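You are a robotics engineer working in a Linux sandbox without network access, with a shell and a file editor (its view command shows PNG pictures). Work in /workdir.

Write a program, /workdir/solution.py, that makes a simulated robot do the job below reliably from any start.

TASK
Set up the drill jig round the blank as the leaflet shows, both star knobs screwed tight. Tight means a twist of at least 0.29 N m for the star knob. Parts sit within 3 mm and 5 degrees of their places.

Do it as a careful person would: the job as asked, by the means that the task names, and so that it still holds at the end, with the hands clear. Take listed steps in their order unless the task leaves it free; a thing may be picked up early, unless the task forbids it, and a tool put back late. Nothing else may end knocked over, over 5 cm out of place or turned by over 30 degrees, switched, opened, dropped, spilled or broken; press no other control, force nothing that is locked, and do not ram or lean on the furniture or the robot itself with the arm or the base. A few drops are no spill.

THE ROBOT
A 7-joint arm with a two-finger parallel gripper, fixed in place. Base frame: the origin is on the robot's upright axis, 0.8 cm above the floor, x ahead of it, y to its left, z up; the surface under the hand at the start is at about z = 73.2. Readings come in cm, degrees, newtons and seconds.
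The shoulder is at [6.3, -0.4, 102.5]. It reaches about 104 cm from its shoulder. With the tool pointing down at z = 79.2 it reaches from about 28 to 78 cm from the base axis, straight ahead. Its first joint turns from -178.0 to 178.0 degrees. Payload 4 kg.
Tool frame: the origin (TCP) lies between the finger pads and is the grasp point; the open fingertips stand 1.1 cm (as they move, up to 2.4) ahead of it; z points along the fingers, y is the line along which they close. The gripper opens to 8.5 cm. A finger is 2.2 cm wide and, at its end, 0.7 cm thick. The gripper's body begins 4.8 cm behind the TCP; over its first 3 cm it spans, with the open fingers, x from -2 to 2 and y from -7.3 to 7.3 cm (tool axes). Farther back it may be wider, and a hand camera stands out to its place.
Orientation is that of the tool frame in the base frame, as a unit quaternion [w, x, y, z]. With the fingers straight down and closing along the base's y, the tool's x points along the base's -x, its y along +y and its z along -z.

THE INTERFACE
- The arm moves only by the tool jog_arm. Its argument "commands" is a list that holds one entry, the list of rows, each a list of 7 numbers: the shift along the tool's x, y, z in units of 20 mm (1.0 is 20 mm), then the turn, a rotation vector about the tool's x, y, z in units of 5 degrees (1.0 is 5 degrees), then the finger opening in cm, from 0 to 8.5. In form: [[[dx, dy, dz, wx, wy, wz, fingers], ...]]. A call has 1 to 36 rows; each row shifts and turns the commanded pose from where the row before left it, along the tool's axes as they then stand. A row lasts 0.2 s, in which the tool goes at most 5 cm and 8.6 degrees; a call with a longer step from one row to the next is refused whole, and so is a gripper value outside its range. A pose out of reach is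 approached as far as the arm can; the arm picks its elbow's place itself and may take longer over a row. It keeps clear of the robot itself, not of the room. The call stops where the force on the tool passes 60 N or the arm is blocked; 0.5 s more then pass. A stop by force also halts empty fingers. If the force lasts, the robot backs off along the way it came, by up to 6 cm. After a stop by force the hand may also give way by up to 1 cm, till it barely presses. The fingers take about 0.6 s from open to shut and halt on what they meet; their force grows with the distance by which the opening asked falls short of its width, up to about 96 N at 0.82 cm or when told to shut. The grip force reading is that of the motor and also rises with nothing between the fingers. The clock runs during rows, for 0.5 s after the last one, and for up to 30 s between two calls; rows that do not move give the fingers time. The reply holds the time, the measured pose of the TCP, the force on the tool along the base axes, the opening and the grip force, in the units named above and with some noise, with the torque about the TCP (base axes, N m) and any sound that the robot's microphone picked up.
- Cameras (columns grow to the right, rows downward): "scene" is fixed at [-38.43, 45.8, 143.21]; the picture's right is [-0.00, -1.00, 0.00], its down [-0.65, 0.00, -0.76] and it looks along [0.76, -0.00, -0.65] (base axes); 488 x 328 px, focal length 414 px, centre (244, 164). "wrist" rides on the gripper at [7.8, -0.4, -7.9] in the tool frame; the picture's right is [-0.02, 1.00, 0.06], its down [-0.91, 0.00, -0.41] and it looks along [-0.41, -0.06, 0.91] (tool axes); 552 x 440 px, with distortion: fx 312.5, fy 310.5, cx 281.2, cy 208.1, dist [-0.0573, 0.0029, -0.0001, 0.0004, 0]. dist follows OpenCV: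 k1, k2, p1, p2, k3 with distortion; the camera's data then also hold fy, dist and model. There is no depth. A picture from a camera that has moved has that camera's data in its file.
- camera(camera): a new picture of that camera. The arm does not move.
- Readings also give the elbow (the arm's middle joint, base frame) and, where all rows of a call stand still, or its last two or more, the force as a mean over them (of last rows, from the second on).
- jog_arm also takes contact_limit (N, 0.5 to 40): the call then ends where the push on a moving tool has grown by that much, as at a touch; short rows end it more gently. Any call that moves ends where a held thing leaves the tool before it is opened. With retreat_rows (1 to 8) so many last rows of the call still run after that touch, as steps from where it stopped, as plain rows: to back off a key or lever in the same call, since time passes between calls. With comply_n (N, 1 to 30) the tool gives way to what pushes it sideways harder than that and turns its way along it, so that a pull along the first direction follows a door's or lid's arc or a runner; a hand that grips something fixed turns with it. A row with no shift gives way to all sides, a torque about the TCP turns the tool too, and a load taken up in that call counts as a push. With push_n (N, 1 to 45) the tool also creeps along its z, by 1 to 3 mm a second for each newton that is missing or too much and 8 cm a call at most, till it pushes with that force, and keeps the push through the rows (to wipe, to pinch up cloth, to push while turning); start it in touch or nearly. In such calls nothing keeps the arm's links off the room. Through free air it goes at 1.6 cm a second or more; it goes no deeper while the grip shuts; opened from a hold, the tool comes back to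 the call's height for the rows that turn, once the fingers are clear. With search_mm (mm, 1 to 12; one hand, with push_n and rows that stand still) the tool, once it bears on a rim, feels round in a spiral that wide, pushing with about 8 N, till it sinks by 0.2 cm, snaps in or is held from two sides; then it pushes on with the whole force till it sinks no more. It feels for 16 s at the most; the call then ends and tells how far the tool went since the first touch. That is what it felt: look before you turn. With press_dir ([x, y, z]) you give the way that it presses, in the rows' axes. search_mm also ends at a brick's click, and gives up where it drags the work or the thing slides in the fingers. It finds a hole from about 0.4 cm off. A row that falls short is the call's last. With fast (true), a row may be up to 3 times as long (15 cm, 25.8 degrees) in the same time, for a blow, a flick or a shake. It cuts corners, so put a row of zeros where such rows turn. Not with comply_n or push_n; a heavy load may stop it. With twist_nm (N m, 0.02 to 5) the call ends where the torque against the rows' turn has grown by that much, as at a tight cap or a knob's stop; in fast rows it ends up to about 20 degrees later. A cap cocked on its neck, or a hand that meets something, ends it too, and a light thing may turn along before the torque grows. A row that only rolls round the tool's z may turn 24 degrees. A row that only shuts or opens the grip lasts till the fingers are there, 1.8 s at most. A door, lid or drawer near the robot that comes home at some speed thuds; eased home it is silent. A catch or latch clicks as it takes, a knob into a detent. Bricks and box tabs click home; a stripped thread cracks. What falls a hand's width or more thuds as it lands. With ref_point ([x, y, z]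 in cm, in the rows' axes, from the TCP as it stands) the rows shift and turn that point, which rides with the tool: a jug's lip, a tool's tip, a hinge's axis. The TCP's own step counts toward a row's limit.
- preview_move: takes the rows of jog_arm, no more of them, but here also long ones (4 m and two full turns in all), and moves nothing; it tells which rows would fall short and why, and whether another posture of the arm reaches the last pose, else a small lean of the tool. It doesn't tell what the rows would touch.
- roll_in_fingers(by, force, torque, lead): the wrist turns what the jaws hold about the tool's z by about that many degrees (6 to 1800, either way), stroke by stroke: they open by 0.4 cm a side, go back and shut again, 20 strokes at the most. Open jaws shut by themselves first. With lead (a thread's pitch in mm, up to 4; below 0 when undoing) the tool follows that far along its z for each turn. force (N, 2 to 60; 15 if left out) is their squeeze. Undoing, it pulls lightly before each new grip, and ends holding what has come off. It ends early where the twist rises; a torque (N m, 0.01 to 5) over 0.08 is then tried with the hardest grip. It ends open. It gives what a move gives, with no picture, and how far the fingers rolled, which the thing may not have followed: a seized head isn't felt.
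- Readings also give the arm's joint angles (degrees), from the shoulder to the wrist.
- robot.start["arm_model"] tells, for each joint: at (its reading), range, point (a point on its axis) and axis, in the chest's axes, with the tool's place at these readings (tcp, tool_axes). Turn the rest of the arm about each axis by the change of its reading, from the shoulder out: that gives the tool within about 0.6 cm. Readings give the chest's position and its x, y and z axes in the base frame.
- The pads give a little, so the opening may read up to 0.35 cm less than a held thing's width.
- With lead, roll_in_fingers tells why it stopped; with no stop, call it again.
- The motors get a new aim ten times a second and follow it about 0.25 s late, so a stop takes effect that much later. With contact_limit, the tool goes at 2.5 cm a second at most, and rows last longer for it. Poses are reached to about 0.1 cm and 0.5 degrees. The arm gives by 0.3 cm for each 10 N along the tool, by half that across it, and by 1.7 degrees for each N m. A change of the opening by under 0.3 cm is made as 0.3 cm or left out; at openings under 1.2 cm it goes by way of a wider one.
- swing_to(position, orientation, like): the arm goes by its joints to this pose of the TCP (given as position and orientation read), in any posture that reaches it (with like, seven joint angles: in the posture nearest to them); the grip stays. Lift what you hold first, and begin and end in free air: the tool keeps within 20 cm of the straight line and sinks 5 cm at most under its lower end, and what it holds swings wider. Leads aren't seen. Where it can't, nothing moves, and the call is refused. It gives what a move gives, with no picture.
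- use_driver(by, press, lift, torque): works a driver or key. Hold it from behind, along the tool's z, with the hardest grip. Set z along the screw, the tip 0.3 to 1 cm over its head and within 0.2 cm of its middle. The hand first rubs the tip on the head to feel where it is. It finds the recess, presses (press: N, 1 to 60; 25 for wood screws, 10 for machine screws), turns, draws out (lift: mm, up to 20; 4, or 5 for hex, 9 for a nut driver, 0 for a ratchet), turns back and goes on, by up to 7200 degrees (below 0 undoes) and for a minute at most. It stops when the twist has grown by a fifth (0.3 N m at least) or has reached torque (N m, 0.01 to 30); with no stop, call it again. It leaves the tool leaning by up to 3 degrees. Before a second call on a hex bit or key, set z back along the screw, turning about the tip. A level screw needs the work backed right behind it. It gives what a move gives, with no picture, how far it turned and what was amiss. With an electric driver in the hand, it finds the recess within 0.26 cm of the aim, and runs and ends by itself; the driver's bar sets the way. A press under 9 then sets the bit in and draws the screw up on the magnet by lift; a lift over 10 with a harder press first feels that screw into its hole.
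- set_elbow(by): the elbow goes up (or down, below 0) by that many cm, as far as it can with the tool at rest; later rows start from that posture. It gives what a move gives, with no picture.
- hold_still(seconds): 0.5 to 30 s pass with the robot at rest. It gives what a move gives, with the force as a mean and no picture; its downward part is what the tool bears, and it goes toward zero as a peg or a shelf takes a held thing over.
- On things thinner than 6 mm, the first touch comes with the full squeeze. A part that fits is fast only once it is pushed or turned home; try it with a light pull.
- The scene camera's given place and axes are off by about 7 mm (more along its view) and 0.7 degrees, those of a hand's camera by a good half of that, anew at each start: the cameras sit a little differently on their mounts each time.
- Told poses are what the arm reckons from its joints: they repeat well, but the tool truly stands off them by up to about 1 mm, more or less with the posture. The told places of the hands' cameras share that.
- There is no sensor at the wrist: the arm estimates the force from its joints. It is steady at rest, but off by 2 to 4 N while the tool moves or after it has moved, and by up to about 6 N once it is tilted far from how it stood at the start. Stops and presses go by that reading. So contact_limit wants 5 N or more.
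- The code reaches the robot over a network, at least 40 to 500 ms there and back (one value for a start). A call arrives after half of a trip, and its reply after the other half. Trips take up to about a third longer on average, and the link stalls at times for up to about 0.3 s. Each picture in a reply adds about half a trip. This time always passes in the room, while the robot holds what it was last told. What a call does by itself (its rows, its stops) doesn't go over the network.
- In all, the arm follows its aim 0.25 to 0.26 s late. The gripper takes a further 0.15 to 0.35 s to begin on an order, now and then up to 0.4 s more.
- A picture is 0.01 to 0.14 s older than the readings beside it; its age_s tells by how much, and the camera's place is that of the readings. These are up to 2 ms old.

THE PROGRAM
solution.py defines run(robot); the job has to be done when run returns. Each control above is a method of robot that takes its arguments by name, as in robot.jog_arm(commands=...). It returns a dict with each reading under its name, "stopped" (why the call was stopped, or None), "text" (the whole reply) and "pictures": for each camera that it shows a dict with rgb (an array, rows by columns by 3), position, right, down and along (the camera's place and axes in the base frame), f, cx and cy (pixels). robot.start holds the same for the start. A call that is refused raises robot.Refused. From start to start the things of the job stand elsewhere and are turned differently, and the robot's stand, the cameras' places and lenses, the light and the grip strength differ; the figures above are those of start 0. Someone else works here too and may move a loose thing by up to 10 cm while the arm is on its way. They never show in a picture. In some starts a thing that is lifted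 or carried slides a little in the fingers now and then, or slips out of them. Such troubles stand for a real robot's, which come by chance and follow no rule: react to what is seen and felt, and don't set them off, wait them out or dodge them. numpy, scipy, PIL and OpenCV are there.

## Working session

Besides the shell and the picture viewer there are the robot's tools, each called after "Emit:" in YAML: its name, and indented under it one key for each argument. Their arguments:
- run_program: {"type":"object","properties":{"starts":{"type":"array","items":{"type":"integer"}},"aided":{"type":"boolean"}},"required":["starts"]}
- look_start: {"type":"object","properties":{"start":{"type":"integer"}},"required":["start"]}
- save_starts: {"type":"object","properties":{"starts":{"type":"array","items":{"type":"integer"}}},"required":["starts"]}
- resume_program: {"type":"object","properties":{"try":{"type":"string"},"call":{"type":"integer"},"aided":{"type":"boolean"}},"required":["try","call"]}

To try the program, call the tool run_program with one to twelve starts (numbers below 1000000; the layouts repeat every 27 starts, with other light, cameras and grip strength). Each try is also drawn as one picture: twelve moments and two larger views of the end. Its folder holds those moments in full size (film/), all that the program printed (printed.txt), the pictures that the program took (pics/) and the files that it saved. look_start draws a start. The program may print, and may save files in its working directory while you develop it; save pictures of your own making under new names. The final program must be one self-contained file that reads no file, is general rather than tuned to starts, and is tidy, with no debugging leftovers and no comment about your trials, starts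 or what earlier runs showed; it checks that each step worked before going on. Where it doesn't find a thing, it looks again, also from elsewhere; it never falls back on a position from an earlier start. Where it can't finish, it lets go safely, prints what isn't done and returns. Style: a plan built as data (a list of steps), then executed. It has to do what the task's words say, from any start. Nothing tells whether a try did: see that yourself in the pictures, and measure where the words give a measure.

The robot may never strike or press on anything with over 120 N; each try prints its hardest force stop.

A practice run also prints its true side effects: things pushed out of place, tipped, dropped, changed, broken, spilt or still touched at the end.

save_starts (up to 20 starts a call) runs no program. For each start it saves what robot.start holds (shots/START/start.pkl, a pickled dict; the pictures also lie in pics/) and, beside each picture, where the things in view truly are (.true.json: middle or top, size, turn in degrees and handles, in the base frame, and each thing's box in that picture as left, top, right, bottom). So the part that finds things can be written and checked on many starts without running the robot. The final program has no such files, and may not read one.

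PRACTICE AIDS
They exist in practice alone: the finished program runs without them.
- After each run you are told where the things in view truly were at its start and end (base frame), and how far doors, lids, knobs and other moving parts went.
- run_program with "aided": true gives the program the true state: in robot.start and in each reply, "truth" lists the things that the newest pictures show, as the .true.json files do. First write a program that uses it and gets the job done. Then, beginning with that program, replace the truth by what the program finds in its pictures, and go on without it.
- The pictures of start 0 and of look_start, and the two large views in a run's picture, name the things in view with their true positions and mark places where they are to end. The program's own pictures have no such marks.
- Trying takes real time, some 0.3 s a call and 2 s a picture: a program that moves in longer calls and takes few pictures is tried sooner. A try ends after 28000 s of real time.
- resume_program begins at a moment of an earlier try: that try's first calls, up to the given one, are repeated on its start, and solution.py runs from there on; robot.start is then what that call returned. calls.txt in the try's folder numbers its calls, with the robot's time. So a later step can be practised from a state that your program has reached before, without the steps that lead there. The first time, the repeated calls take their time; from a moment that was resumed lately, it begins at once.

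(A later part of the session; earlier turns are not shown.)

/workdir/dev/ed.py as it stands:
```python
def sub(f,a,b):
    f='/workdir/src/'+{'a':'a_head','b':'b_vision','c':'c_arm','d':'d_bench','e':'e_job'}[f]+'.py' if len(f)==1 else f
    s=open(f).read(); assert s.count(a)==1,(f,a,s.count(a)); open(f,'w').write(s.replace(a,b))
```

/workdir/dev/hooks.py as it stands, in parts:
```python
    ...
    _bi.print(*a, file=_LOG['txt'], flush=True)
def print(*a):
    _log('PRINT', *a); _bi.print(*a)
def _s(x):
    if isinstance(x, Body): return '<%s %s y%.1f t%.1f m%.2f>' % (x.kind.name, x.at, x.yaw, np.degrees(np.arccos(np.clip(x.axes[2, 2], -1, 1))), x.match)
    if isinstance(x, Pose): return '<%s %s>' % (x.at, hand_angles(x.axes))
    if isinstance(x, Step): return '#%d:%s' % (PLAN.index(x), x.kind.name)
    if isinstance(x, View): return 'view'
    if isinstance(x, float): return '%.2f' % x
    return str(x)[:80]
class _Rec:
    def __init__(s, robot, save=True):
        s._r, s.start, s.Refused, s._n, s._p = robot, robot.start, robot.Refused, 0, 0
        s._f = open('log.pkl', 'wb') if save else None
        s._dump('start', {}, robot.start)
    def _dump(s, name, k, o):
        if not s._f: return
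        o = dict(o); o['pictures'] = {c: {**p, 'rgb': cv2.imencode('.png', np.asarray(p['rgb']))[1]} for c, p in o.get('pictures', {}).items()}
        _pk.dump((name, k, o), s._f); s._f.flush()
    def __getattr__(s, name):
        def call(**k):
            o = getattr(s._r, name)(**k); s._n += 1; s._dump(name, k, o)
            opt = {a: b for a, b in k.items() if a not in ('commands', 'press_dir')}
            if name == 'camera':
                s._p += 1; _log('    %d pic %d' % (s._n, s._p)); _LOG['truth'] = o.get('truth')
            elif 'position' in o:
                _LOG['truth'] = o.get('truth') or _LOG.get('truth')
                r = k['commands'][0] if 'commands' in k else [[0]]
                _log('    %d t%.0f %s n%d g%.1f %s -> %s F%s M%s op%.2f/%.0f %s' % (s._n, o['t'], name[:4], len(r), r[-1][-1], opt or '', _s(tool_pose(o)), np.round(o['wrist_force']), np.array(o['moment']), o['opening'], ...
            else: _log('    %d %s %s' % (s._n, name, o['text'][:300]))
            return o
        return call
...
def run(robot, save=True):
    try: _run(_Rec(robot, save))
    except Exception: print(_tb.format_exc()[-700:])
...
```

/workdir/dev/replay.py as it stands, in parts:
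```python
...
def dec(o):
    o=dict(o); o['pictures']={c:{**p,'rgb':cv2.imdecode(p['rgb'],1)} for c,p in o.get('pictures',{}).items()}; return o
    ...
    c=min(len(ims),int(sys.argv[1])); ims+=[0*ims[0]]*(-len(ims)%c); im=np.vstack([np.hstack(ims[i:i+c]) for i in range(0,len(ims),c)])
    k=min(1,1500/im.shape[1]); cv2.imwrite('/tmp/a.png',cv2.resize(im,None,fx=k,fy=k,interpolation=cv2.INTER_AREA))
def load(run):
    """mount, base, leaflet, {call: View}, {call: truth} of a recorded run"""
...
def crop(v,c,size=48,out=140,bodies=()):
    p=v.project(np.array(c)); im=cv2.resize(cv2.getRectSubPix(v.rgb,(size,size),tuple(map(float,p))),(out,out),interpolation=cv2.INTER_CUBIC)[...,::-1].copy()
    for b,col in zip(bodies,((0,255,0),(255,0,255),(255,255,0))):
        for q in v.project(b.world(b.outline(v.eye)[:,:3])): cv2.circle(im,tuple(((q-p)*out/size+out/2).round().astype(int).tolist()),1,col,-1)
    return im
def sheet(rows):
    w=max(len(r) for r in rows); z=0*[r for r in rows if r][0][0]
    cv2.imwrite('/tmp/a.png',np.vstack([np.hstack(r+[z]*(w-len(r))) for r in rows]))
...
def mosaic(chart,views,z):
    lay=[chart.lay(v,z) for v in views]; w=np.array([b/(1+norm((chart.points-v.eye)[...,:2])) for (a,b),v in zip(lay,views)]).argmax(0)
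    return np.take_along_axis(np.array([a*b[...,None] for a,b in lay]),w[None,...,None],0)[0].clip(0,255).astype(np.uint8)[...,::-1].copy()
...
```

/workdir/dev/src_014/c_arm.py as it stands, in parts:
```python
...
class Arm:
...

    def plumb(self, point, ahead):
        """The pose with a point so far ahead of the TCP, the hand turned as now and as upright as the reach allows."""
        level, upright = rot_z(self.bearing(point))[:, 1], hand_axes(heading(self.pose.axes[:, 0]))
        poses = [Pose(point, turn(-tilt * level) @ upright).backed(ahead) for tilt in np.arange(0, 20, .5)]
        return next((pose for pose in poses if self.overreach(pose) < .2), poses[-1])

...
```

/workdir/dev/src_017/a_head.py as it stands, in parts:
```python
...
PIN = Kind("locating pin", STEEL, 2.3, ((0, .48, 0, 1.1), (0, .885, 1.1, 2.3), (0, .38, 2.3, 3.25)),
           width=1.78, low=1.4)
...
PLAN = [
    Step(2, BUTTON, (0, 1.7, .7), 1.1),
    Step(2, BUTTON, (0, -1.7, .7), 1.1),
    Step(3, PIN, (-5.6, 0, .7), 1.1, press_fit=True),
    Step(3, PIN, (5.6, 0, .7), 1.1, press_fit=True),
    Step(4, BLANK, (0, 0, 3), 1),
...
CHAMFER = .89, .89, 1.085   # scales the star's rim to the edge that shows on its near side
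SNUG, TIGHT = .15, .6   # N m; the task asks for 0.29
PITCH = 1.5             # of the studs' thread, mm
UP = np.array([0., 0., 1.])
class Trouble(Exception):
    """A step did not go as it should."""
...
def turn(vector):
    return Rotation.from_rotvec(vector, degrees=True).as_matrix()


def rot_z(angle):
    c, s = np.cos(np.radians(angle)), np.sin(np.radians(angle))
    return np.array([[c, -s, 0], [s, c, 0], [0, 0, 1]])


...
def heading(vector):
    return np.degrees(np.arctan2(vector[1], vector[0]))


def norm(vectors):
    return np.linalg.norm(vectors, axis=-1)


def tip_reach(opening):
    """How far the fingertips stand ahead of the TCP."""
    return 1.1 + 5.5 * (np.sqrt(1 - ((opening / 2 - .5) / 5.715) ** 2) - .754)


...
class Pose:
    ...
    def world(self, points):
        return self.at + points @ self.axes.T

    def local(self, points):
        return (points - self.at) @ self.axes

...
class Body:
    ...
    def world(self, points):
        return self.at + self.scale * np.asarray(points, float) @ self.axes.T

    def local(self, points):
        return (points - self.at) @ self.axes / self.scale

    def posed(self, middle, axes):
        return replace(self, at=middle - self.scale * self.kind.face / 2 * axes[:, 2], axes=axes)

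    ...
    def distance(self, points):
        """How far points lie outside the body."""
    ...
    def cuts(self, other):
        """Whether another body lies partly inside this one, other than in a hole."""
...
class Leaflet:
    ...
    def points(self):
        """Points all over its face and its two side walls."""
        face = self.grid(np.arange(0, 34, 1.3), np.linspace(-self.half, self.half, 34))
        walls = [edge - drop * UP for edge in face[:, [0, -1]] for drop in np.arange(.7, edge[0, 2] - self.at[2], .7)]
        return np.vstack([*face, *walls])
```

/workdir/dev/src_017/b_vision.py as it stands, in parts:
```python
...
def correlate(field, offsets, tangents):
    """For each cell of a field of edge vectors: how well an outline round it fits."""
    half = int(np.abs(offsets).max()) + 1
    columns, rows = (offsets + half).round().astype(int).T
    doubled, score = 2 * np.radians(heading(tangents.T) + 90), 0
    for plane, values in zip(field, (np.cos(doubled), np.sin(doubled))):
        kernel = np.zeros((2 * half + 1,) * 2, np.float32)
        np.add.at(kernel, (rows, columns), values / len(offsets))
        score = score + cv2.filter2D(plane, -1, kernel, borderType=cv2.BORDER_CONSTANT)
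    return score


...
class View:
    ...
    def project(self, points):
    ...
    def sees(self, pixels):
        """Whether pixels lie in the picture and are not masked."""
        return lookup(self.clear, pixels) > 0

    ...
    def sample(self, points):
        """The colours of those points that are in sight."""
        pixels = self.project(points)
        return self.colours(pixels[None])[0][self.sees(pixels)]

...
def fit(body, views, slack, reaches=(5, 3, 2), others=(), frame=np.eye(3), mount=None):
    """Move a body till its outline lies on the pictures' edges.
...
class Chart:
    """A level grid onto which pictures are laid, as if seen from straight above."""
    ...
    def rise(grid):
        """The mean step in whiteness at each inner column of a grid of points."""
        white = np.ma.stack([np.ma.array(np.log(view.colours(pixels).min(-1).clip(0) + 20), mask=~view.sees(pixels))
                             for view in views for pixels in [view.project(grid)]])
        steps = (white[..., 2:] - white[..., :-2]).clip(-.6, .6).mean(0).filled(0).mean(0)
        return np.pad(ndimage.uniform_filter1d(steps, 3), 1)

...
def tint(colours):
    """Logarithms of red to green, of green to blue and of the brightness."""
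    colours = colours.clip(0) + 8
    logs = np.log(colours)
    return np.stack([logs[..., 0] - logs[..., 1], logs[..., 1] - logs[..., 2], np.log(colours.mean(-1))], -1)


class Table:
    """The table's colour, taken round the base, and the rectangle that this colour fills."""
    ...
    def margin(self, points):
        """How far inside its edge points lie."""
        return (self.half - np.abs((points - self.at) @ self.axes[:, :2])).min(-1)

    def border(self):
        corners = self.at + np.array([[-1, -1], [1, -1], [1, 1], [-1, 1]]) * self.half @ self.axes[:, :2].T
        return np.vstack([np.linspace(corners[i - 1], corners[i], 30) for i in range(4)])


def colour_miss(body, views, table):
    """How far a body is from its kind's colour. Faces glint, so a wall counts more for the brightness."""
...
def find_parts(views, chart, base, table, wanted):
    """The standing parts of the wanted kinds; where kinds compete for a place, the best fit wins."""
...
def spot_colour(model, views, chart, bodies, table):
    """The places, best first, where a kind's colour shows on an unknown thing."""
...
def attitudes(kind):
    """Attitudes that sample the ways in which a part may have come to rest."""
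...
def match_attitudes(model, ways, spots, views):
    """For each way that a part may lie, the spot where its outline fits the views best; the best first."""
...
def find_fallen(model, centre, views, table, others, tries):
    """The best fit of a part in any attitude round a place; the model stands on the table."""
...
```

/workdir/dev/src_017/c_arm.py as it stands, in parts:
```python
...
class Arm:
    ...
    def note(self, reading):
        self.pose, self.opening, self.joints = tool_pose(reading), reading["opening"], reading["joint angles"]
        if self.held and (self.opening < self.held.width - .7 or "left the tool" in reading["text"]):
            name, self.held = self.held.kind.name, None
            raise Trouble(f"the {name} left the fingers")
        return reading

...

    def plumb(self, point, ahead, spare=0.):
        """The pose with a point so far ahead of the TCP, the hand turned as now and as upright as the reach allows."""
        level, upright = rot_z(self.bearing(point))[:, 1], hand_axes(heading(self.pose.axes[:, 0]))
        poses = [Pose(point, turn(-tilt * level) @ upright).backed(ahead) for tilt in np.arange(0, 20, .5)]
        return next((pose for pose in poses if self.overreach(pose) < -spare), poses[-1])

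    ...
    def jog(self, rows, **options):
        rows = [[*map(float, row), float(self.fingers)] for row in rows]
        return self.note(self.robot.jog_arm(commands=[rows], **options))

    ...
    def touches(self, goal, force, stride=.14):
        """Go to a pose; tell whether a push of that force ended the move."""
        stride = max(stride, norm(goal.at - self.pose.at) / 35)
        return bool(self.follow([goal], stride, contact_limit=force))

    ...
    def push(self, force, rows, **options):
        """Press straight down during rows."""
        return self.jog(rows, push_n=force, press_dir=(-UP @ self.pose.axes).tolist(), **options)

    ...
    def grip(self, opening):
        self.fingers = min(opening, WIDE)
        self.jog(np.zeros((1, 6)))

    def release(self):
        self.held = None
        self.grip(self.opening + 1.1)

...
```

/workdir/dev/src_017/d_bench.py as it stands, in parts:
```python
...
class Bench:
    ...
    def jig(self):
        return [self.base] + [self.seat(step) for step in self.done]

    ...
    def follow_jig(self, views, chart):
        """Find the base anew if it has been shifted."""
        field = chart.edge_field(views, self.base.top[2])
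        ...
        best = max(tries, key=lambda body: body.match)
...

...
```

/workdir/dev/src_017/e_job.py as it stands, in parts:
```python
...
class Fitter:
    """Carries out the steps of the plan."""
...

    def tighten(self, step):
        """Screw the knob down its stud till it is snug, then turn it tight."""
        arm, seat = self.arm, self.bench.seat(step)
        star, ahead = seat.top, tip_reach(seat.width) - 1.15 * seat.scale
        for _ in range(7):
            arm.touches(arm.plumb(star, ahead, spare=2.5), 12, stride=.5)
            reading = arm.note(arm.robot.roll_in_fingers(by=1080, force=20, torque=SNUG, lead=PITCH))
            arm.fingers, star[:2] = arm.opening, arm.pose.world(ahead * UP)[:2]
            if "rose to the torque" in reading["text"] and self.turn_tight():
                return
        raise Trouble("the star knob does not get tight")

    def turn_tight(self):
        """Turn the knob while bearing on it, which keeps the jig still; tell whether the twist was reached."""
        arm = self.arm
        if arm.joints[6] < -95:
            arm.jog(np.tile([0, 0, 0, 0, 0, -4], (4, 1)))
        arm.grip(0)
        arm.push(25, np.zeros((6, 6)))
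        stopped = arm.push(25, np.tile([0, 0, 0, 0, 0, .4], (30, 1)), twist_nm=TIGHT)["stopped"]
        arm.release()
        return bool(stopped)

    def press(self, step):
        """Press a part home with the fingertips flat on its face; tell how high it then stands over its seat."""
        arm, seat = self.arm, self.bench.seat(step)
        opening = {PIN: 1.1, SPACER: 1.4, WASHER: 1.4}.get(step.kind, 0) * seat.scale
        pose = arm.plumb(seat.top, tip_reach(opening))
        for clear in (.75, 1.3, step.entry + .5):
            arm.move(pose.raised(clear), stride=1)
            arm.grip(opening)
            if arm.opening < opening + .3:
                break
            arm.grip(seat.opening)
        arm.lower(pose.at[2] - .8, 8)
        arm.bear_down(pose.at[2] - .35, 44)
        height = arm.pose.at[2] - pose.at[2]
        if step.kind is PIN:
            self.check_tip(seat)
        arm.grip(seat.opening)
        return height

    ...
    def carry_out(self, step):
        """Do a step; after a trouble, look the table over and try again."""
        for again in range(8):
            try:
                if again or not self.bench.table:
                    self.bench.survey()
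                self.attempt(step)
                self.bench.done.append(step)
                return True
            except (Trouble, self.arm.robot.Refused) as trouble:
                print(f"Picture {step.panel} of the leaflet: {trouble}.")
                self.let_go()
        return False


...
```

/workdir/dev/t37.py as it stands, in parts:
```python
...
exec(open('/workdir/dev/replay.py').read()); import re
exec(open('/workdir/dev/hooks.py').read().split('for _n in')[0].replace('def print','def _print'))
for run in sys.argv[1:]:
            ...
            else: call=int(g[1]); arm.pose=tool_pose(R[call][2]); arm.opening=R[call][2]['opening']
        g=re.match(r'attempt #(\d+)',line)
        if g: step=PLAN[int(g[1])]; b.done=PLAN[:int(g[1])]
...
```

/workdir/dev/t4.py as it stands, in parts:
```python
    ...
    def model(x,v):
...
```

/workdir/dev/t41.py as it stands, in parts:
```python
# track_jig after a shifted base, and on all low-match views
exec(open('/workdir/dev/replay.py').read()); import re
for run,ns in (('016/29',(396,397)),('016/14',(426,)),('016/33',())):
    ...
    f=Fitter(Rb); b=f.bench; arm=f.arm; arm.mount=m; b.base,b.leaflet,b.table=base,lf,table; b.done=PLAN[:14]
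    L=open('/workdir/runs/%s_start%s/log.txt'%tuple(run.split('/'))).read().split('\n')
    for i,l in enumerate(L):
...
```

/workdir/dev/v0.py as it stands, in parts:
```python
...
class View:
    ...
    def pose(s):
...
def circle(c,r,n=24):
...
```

```bash
cd /workdir && python3 - <<'E'
exec(open('dev/ed.py').read())
sub('a','SNUG, TIGHT = .15, .6   # N m','SNUG, TIGHT = .2, .35   # N m')
s=open('src/e_job.py').read(); a=s.index('    def tighten'); b=s.index('    def press')
s=s[:a]+'''    def tighten(self, step):
        """Screw the knob down its stud till it is snug, wrench it further and test the twist that it takes."""
        def resists(angle, torque):
            arm.touches(arm.plumb(star, ahead), 12, stride=.5)
            reading = arm.note(arm.robot.roll_in_fingers(by=angle, force=20, torque=torque, lead=PITCH))
            arm.fingers, star[:2] = arm.opening, arm.pose.world(ahead * UP)[:2]
            return "rose to the torque" in reading["text"]

        arm, seat = self.arm, self.bench.seat(step)
        star, ahead = seat.top, tip_reach(seat.width) - 1.15 * seat.scale
        for _ in range(6):
            if resists(1080, SNUG):
                self.wrench()
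                if resists(15, TIGHT):
                    return
        raise Trouble("the star knob does not get tight")

    def wrench(self):
        """Turn a snug knob by 14 degrees while bearing on it, which keeps the jig from turning along."""
        arm = self.arm
        if arm.joints[6] < -120:
            arm.jog(np.tile([0, 0, 0, 0, 0, -4], (3, 1)))
        arm.grip(0)
        arm.push(25, np.zeros((6, 6)))
        arm.push(25, np.tile([0, 0, 0, 0, 0, .4], (7, 1)), twist_nm=1.2)
        arm.release()
        arm.rise(.3)

'''+s[b:]
open('src/e_job.py','w').write(s)
sub('c','def plumb(self, point, ahead, spare=0.):','def plumb(self, point, ahead):')
sub('c','< -spare)','< 0)')
E
python3 dev/tr.py 017/20 knob | tail -8 | cut -c1-200; python3 dev/tr.py 017/25 pin | tail -8 | cut -c1-200; for s in 20 25; do grep -E "PRINT|INJ|inspect" runs/017_start$s/log.txt | sed -E 's/inspect <[^>]*>//; s/ of the leaflet//' | dev/short.sh | cut -c1-110 | uniq | head -24; done
```

```text
0 star knob [41.5, 55.4, 75.2] -128.0 0 [73.7, 76.7]
366 star knob [35.7, 44.9, 83.2] -117.0 0 [81.7, 84.7]
369 star knob [35.7, 44.8, 82.1] -117.0 0 [80.6, 83.6]
375 star knob [35.7, 44.8, 81.7] 6.0 0 [80.2, 83.2]
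379 star knob [35.7, 44.7, 81.2] 109.0 0 [79.7, 82.7]
381 star knob [35.8, 44.7, 81.2] 109.0 0 [79.7, 82.7]
387 star knob [35.9, 44.8, 81.2] 94.0 0 [79.7, 82.7]
65 locating pin [53.2, 38.5, 79.4] 135.0 0 [77.8, 81.0]
67 locating pin [53.2, 38.5, 79.1] 135.0 0 [77.5, 80.7]
68 locating pin [53.2, 38.5, 78.1] 135.0 0 [76.5, 79.7]
73 locating pin [53.3, 38.6, 78.0] 135.0 1 [76.4, 79.6]
85 locating pin [53.3, 38.6, 77.7] 135.0 1 [76.1, 79.3]
102 locating pin [53.3, 38.6, 77.2] 135.0 0 [75.7, 78.8]
118 locating pin [47.9, 44.0, 77.6] 143.0 90 [76.4, 78.8]
119 locating pin [48.4, 43.6, 77.6] 143.0 90 [76.7, 78.5]
INJECT row 9 25
PRINT Picture 3: INJ pin.
 => <pin [33.65 62.84 73.66] y-180.0 t0.0 m0.84> ERR [0.05 0.04 -0.04] tilt 0 yaw 123.0
INJECT row 6 13
PRINT Picture 8: INJ washer.
 => <washer [35.67 40.49 73.66] y154.3 t0.0 m0.82> ERR [0.07 0.09 -0.04] tilt 0 yaw -7.0
INJECT row 4 33
PRINT Picture 9: INJ knob.
 => <knob [31.93 52.44 73.66] y117.2 t0.0 m0.00> ERR [-1.47 -0.66 -0.64] tilt 0 yaw 171.0
PRINT Picture 9: no knob is in sight.
 => <knob [28.23 59.54 79.86] y-105.2 t161.5 m0.07> ERR [0.1 -0.04 0.66] tilt 0 yaw -176.0
PRINT Picture 9: no knob is in sight.
 => <knob [31.93 52.44 73.66] y117.2 t0.0 m0.00> ERR [-1.47 -0.66 -0.64] tilt 0 yaw 171.0
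PRINT Picture 9: no knob is in sight.
 => <knob [31.93 52.44 73.66] y117.2 t0.0 m0.00> ERR [-1.47 -0.66 -0.64] tilt 0 yaw 171.0
PRINT Picture 9: no knob is in sight.
 => <knob [28.31 59.59 79.83] y-105.9 t162.6 m0.08> ERR [0.16 -0.03 0.63] tilt 0 yaw -176.0
PRINT Picture 9: no knob is in sight.
 => <knob [31.93 52.44 73.66] y117.2 t0.0 m0.00> ERR [-1.47 -0.66 -0.64] tilt 0 yaw 171.0
PRINT Picture 9: no knob is in sight.
 => <knob [28.4 59.68 76.46] y148.5 t13.2 m0.00> ERR [0.18 -0.09 1.06] tilt 0 yaw 168.0
PRINT Picture 9: no knob is in sight.
PRINT FAILED 15
PRINT END
INJECT row 27 30
PRINT Picture 3: INJ pin.
 => <pin [35.8 76.63 75.84] y104.1 t90.0 m0.40> ERR [-4.77 8.2 0.84] tilt 0 yaw -154.0
 => <pin [54.19 4.84 75.84] y123.9 t90.0 m0.29> ERR [-2.02 -7.54 0.84] tilt 0 yaw -33.0
PRINT Picture 3: no pin is in sight.
 => <pin [35.95 76.6 75.84] y111.0 t90.0 m0.41> ERR [-4.75 8.13 0.84] tilt 0 yaw -154.0
 => <pin [39.18 79.58 75.84] y115.2 t90.0 m0.37> ERR [-1.59 11.08 0.84] tilt 0 yaw -154.0
 => <pin [54.24 4.73 75.84] y117.2 t90.0 m0.33> ERR [-1.87 -7.58 0.84] tilt 0 yaw -33.0
PRINT Picture 3: no pin is in sight.
 => <pin [87.48 22.73 75.84] y159.8 t90.0 m0.01> ERR [22.84 -1.79 -0.56] tilt 0 yaw -20.0
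 => <pin [35.52 75.95 75.84] y164.7 t90.0 m0.36> ERR [-5.85 6.75 0.84] tilt 0 yaw -154.0
 => <pin [54.69 6.39 75.84] y-170.3 t90.0 m0.24> ERR [-2 -7.1 0.84] tilt 0 yaw -33.0
PRINT Picture 3: no pin is in sight.
 => <pin [37.67 78.34 75.84] y117.6 t90.0 m0.29> ERR [-3.14 9.82 0.84] tilt 0 yaw -154.0
 => <pin [38.63 79.18 75.84] y116.5 t90.0 m0.35> ERR [-2.16 10.67 0.84] tilt 0 yaw -154.0
 => <pin [35.44 76.11 75.84] y154.2 t90.0 m0.28> ERR [-5.86 7.09 0.84] tilt 0 yaw -154.0
PRINT Picture 3: no pin is in sight.
 => <pin [38.37 79.02 75.84] y115.8 t90.0 m0.31> ERR [-2.41 10.51 0.84] tilt 0 yaw -154.0
 => <pin [35.35 76.09 75.84] y107.1 t90.0 m0.40> ERR [-5.28 7.65 0.84] tilt 0 yaw -154.0
PRINT Picture 3: no pin is in sight.
 => <pin [84.36 23.64 75.84] y-25.5 t90.0 m0.09> ERR [21.76 -1.74 -0.56] tilt 0 yaw -20.0
 => <pin [37.54 78.58 75.84] y116.1 t90.0 m0.27> ERR [-3.25 10.07 0.84] tilt 0 yaw -154.0
 => <pin [78.1 17.77 75.84] y-73.1 t90.0 m0.32> ERR [14.82 -8.19 -0.56] tilt 0 yaw -20.0
PRINT Picture 3: no pin is in sight.
```

View /workdir/runs/017_start25/film.png

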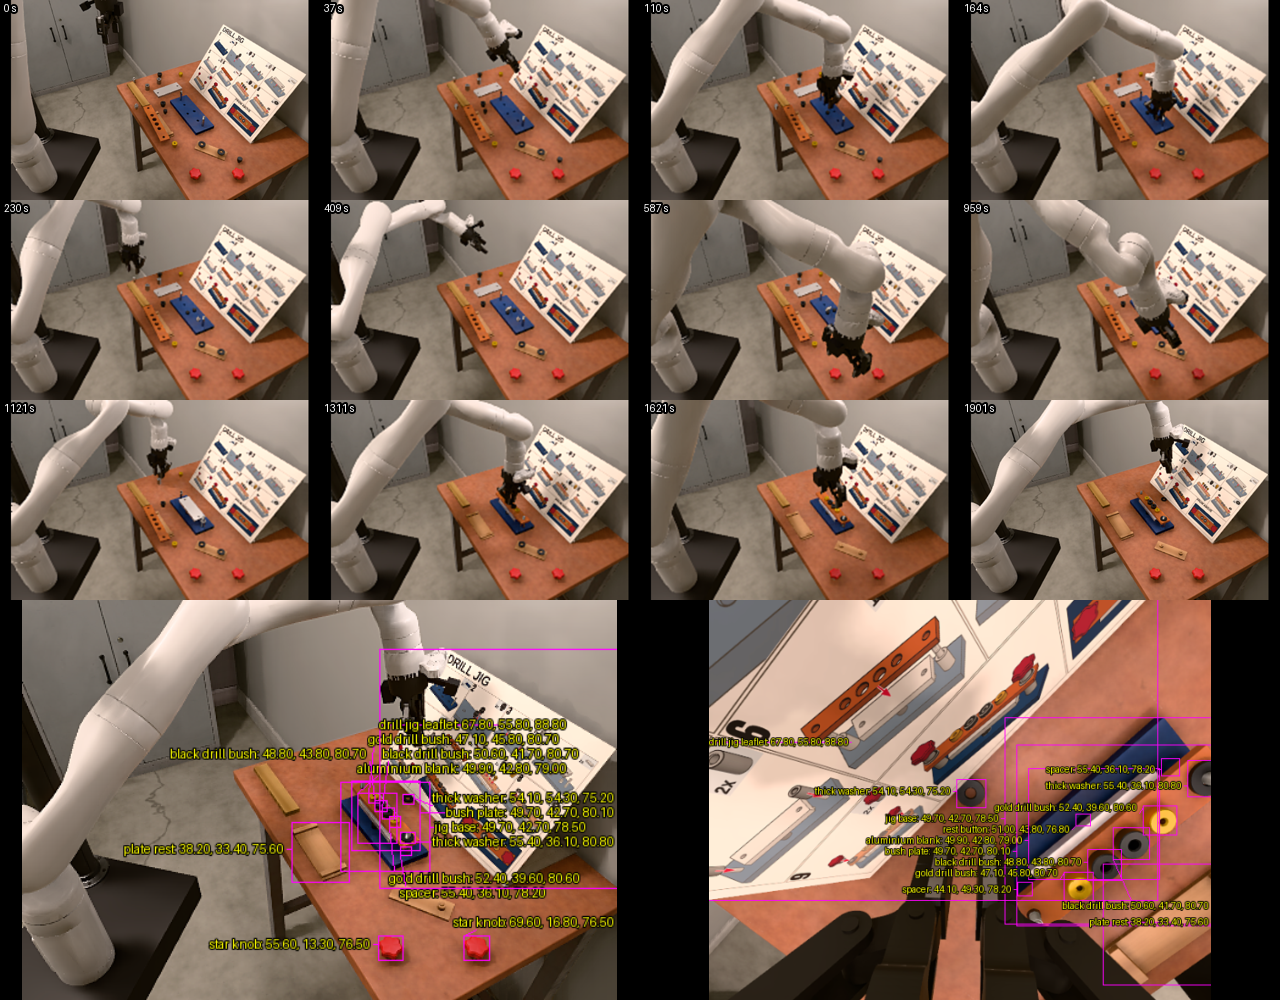

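```bash
cd /workdir && cat > dev/t43.py <<'E'
# replay the survey after the nth trouble of a run: t43.py 017/25 nth
exec(open('/workdir/dev/replay.py').read()); import re
exec(open('/workdir/dev/hooks.py').read().split('class _Rec')[0].replace('def print','def _print'))
def state(run,nth):
    m,base,lf,table,ks,Z,T,R=load(run); L=open('/workdir/runs/%s_start%s/log.txt'%tuple(run.split('/'))).read().split('\n')
    i=[j for j,l in enumerate(L) if l.startswith('PRINT P')][nth]; k=int([re.match(r'attempt #(\d+)',l)[1] for l in L[:i] if l.startswith('attempt')][-1])
    ns=[int(l.split()[0]) for l in L[i:] if re.match(r'    \d+ pic',l)]; V=[Z[n] for n in ns[:8]]
    chart=Chart(lf.at-10*lf.axes[:,0],lf.axes,30,46,.12)
    class Rb: start=dec(R[0][2])
    f=Fitter(Rb); b=f.bench; f.arm.mount=m; b.base,b.leaflet,b.table,b.done=base,lf,table,PLAN[:k]; b.follow_jig(V,chart)
    b.loose=find_parts(V,chart,b.base,table,[s.kind for s in PLAN[k:]]); print(L[i],k,len(b.loose))
    return f,b,V,chart,PLAN[k].kind,Z,ns,T
if sys.argv[0].endswith('t43.py'):
    f,b,V,chart,kind,Z,ns,T=state(sys.argv[1],int(sys.argv[2])); model=replace(b.base,kind=kind); known=b.jig()+b.loose
    P=spot_colour(model,V,chart,known,b.table)
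    for p in P[:10]+([np.array(eval(sys.argv[3]))] if len(sys.argv)>3 else []): print(p,_s(find_fallen(model,p,V,b.table,known,6)))
    im=np.vstack([np.hstack([v.rgb[...,::-1] for v in V[i:i+4]]) for i in (0,4)]); cv2.imwrite('/tmp/a.png',cv2.resize(im,None,fx=.7,fy=.7,interpolation=cv2.INTER_AREA))
E
python3 dev/t43.py 017/20 2; cp /tmp/a.png /tmp/b.png;  python3 dev/t43.py 017/25 0 48.4,43.6,77.6; python3 -c "
import cv2,numpy as np; cv2.imwrite('/tmp/a.png',np.vstack([cv2.imread('/tmp/b.png'),cv2.imread('/tmp/a.png')]))"
```

```text
PRINT Picture 9 of the leaflet: INJ star knob. 15 0
PRINT Picture 3 of the leaflet: INJ locating pin. 3 12
[18.61 64.25 75.49] <locating pin [19.57 61.56 75.84] y141.1 t90.0 m0.31>
[28.87 72.76 75.49] <locating pin [26.58 71.96 75.84] y-58.3 t90.0 m0.28>
[53.75  5.05 75.49] <locating pin [54.89  5.45 75.84] y-63.9 t90.0 m0.32>
[33.94 76.25 75.49] <locating pin [36.57 76.8  75.84] y116.0 t90.0 m0.39>
[31.74 73.84 75.49] <locating pin [31.1  71.84 75.84] y123.2 t90.0 m0.25>
[80.19 19.13 75.49] <locating pin [78.03 18.18 75.85] y-39.4 t90.0 m0.29>
[48.64 43.65 77.74] <locating pin [48.31 41.8  78.7 ] y-179.9 t173.0 m0.01>
[87.43 24.52 75.49] <locating pin [84.97 23.83 75.84] y44.3 t90.0 m0.51>
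[46.46 14.46 75.49] <locating pin [45.57 16.44 75.84] y-138.9 t90.0 m0.26>
[45.68 18.08 79.99] <locating pin [44.7  16.47 75.84] y140.0 t90.0 m0.32>
[48.4 43.6 77.6] <locating pin [48.33 41.72 78.93] y179.9 t174.8 m0.17>
```

View /tmp/a.png

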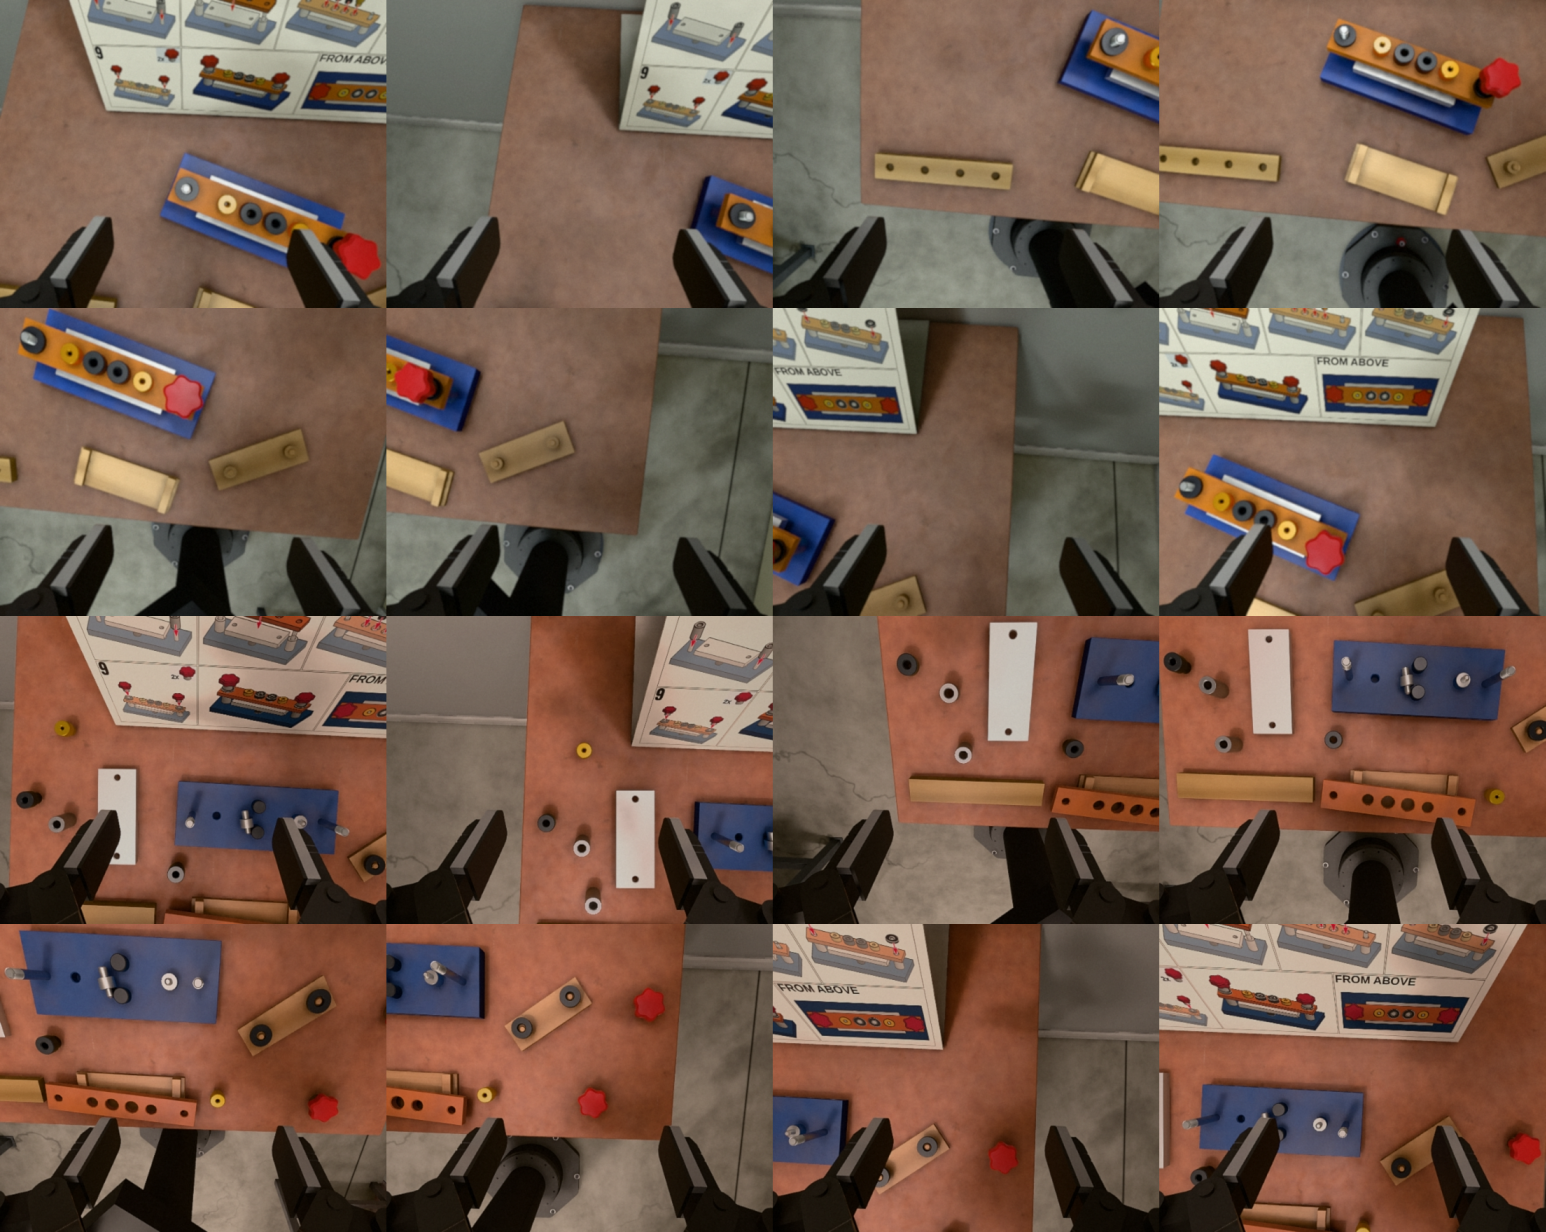

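```bash
cd /workdir && sed -n '/^def tint/,/^def colour_miss/p' src/b_vision.py; cat > dev/t44.py <<'E'
exec(open('/workdir/dev/t43.py').read())
f,b,V,chart,kind,Z,ns,T=state('017/25',0); model=replace(b.base,kind=kind); known=b.jig()+b.loose; c=np.array([48.4,43.6,77.6])
views=sorted(V,key=lambda view:(not view.sees(view.project(c)),norm(view.eye-c)))[:3]; others=[o for o in known if o.distance(c)<8]
print(b.table.half,b.table.tint,[round(float(b.table.margin(np.array(p))),1) for p in ([18.61,64.25,75],[28.87,72.76,75],[53.75,5.05,75],[87.4,24.5,75])])
F=[fit(model.posed(c-.5*a[:,2],a),views,[.5,.5,.1,0,0,12],(5,3,2),others) for a in [rot_z(y)@turn([0,90,0]) for y in range(0,360,10)]]
p=max(F,key=lambda b:b.match); print(_s(p),[colour_miss(p,[v],b.table) for v in views],[o.cuts(p) for o in others])
for v in views: print(np.median(tint(v.sample(p.world([rot_z(heading(p.local(v.eye))+a)@[.8,0,1.7] for a in range(-40,41,10)]))),0))
spots=c+(np.indices((21,21,21)).reshape(3,-1).T/10-1)*(np.array([1.2,1.2,2.2])+model.size/3)
A=match_attitudes(model,attitudes(PIN),spots,views); print([(round(a.match,2),int(a.tip),round(norm(a.world(1.64*UP)-c),1)) for a in A[:24]].__repr__().replace('np.float64','').replace('np.float32',''))
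sheet([[crop(v,c,70,280,[p]) for v in views]])
E
python3 dev/t44.py
```

```text
def tint(colours):
    """Logarithms of red to green, of green to blue and of the brightness."""
    colours = colours.clip(0) + 8
    logs = np.log(colours)
    return np.stack([logs[..., 0] - logs[..., 1], logs[..., 1] - logs[..., 2], np.log(colours.mean(-1))], -1)


class Table:
    """The table's colour, taken round the base, and the rectangle that this colour fills."""

    def __init__(self, views, chart, base):
        spots = np.vstack([base.world(ring(np.zeros(3), r)[:, :3] * [2, 1, 1]) for r in (7.5, 8.5)])
        self.tint = np.median(tint(np.vstack([view.sample(spots) for view in views])), 0)[:2]
        votes = sum(seen * np.sign(.15 - norm(tint(image)[..., :2] - self.tint))
                    for image, seen in (chart.lay(view, base.at[2]) for view in views))
        labels, _ = ndimage.label(ndimage.binary_opening(votes > 0, iterations=3))
        cells = np.argwhere((labels > 0) & (np.bincount(labels.ravel())[labels] > 100 / chart.cell ** 2))
        centre, sides, angle = cv2.minAreaRect(np.float32(cells[:, ::-1]))
        self.at, self.axes = chart.place(*centre, base.at[2]), chart.axes @ rot_z(angle)
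        self.half = np.array(sides) * chart.cell / 2

    def margin(self, points):
        """How far inside its edge points lie."""
        return (self.half - np.abs((points - self.at) @ self.axes[:, :2])).min(-1)

    def border(self):
        corners = self.at + np.array([[-1, -1], [1, -1], [1, 1], [-1, 1]]) * self.half @ self.axes[:, :2].T
        return np.vstack([np.linspace(corners[i - 1], corners[i], 30) for i in range(4)])


def colour_miss(body, views, table):
PRINT Picture 3 of the leaflet: INJ locating pin. 3 12
[37.84 21.28] [0.5  0.27] [2.9, 2.3, 1.8, 1.6]
<locating pin [47.56 42.06 77.59] y54.4 t90.0 m0.63> [np.float64(0.0), np.float64(0.0), np.float64(0.0)] [np.False_, np.False_, np.False_, np.False_]
[0.09 0.04 5.07]
[0.12 0.07 4.87]
[0.12 0.06 4.82]
[((0.38), 18, (2.1)), ((0.35), 162, (1.8)), ((0.34), 18, (2.0)), ((0.33), 18, (2.0)), ((0.33), 180, (1.9)), ((0.33), 162, (1.9)), ((0.33), 144, (1.7)), ((0.32), 162, (1.8)), ((0.31), 162, (1.9)), ((0.31), 144, (1.9)), ((0.31), 162, (2.0)), ((0.3), 162, (2.0)), ((0.3), 36, (1.9)), ((0.29), 144, (1.7)), ((0.29), 36, (2.0)), ((0.29), 36, (1.9)), ((0.29), 0, (1.9)), ((0.28), 162, (2.0)), ((0.28), 36, (1.9)), ((0.28), 144, (1.9)), ((0.26), 18, (1.9)), ((0.25), 144, (1.9)), ((0.25), 18, (1.8)), ((0.25), 144, (2.1))]
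```

View /tmp/a.png

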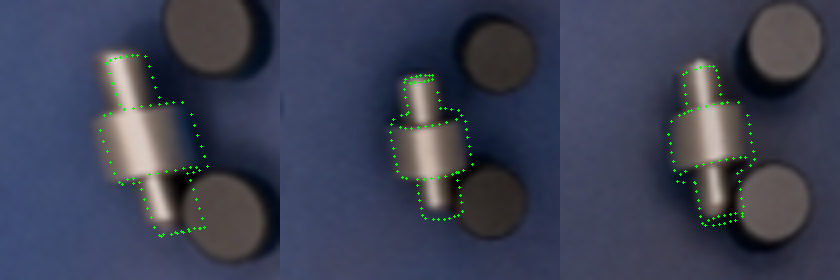

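```bash
cd /workdir && cat > dev/t44.py <<'E'
exec(open('/workdir/dev/t43.py').read())
f,b,V,chart,kind,Z,ns,T=state('017/25',0); model=replace(b.base,kind=kind); known=b.jig()+b.loose
im=mosaic(chart,V,b.level); px=lambda p: tuple((((p-chart.points[0,0])@chart.axes)[:2]/chart.cell).round().astype(int).tolist())
for p in b.table.border(): cv2.circle(im,px(p),2,(0,255,0),-1)
for p in spot_colour(model,V,chart,known,b.table)[:10]: cv2.circle(im,px(p),6,(255,255,0),2)
cv2.imwrite('/tmp/a.png',im)
E
python3 dev/t44.py
```

```text
PRINT Picture 3 of the leaflet: INJ locating pin. 3 12
```

View /tmp/a.png

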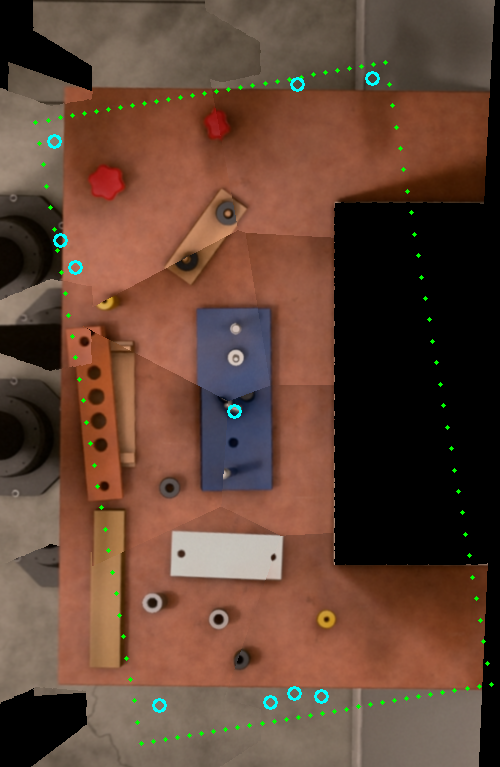

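```bash
cd /workdir && cat > dev/t45.py <<'E'
# cache of first surveys: dev/surv/RUN_START.pkl = (base, leaflet, views)
exec(open('/workdir/dev/replay.py').read()); cv2.setNumThreads(1); os.makedirs('/workdir/dev/surv',exist_ok=True)
seen={}
for d in sorted(glob.glob('/workdir/runs/01[3467]_start*')): seen[d.split('start')[-1]]=d
for d in list(seen.values())[int(sys.argv[1])::2]:
    run=d.split('/')[-1].replace('_start','/'); m,base,lf,table,ks,Z,T,R=load(run); V=[Z[k] for k in ks[6:14]]
    for v in V: v.image=None
    pickle.dump((base,lf,V),open('/workdir/dev/surv/%s.pkl'%run.split('/')[1],'wb'))
E
export OMP_NUM_THREADS=1; python3 dev/t45.py 0 & python3 dev/t45.py 1; wait; cat > dev/t46.py <<'E'
exec(open('/workdir/dev/replay.py').read()); ims=[]
for fn in sorted(glob.glob('/workdir/dev/surv/*.pkl'),key=lambda f:int(f.split('/')[-1][:-4])):
    base,lf,V=pickle.load(open(fn,'rb'))
    for v in V: v.image=cv2.GaussianBlur(np.float32(v.rgb),(0,0),.8)
    chart=Chart(lf.at-10*lf.axes[:,0],lf.axes,30,46,.12); t=Table(V,chart,base); chart=Chart(lf.at-10*lf.axes[:,0],lf.axes,30,46,.36)
    im=mosaic(chart,V,base.at[2]); px=lambda p: (((p-chart.points[0,0])@chart.axes)[:,:2]/chart.cell).round().astype(np.int32)
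    cv2.polylines(im,[px(t.border())],True,(0,255,0),1); cv2.putText(im,fn.split('/')[-1][:-4],(120,130),0,.6,(0,255,255),1); ims.append(im)
sheet([ims[i:i+9] for i in range(0,len(ims),9)])
E
python3 dev/t46.py
```

```text
(no output)
```

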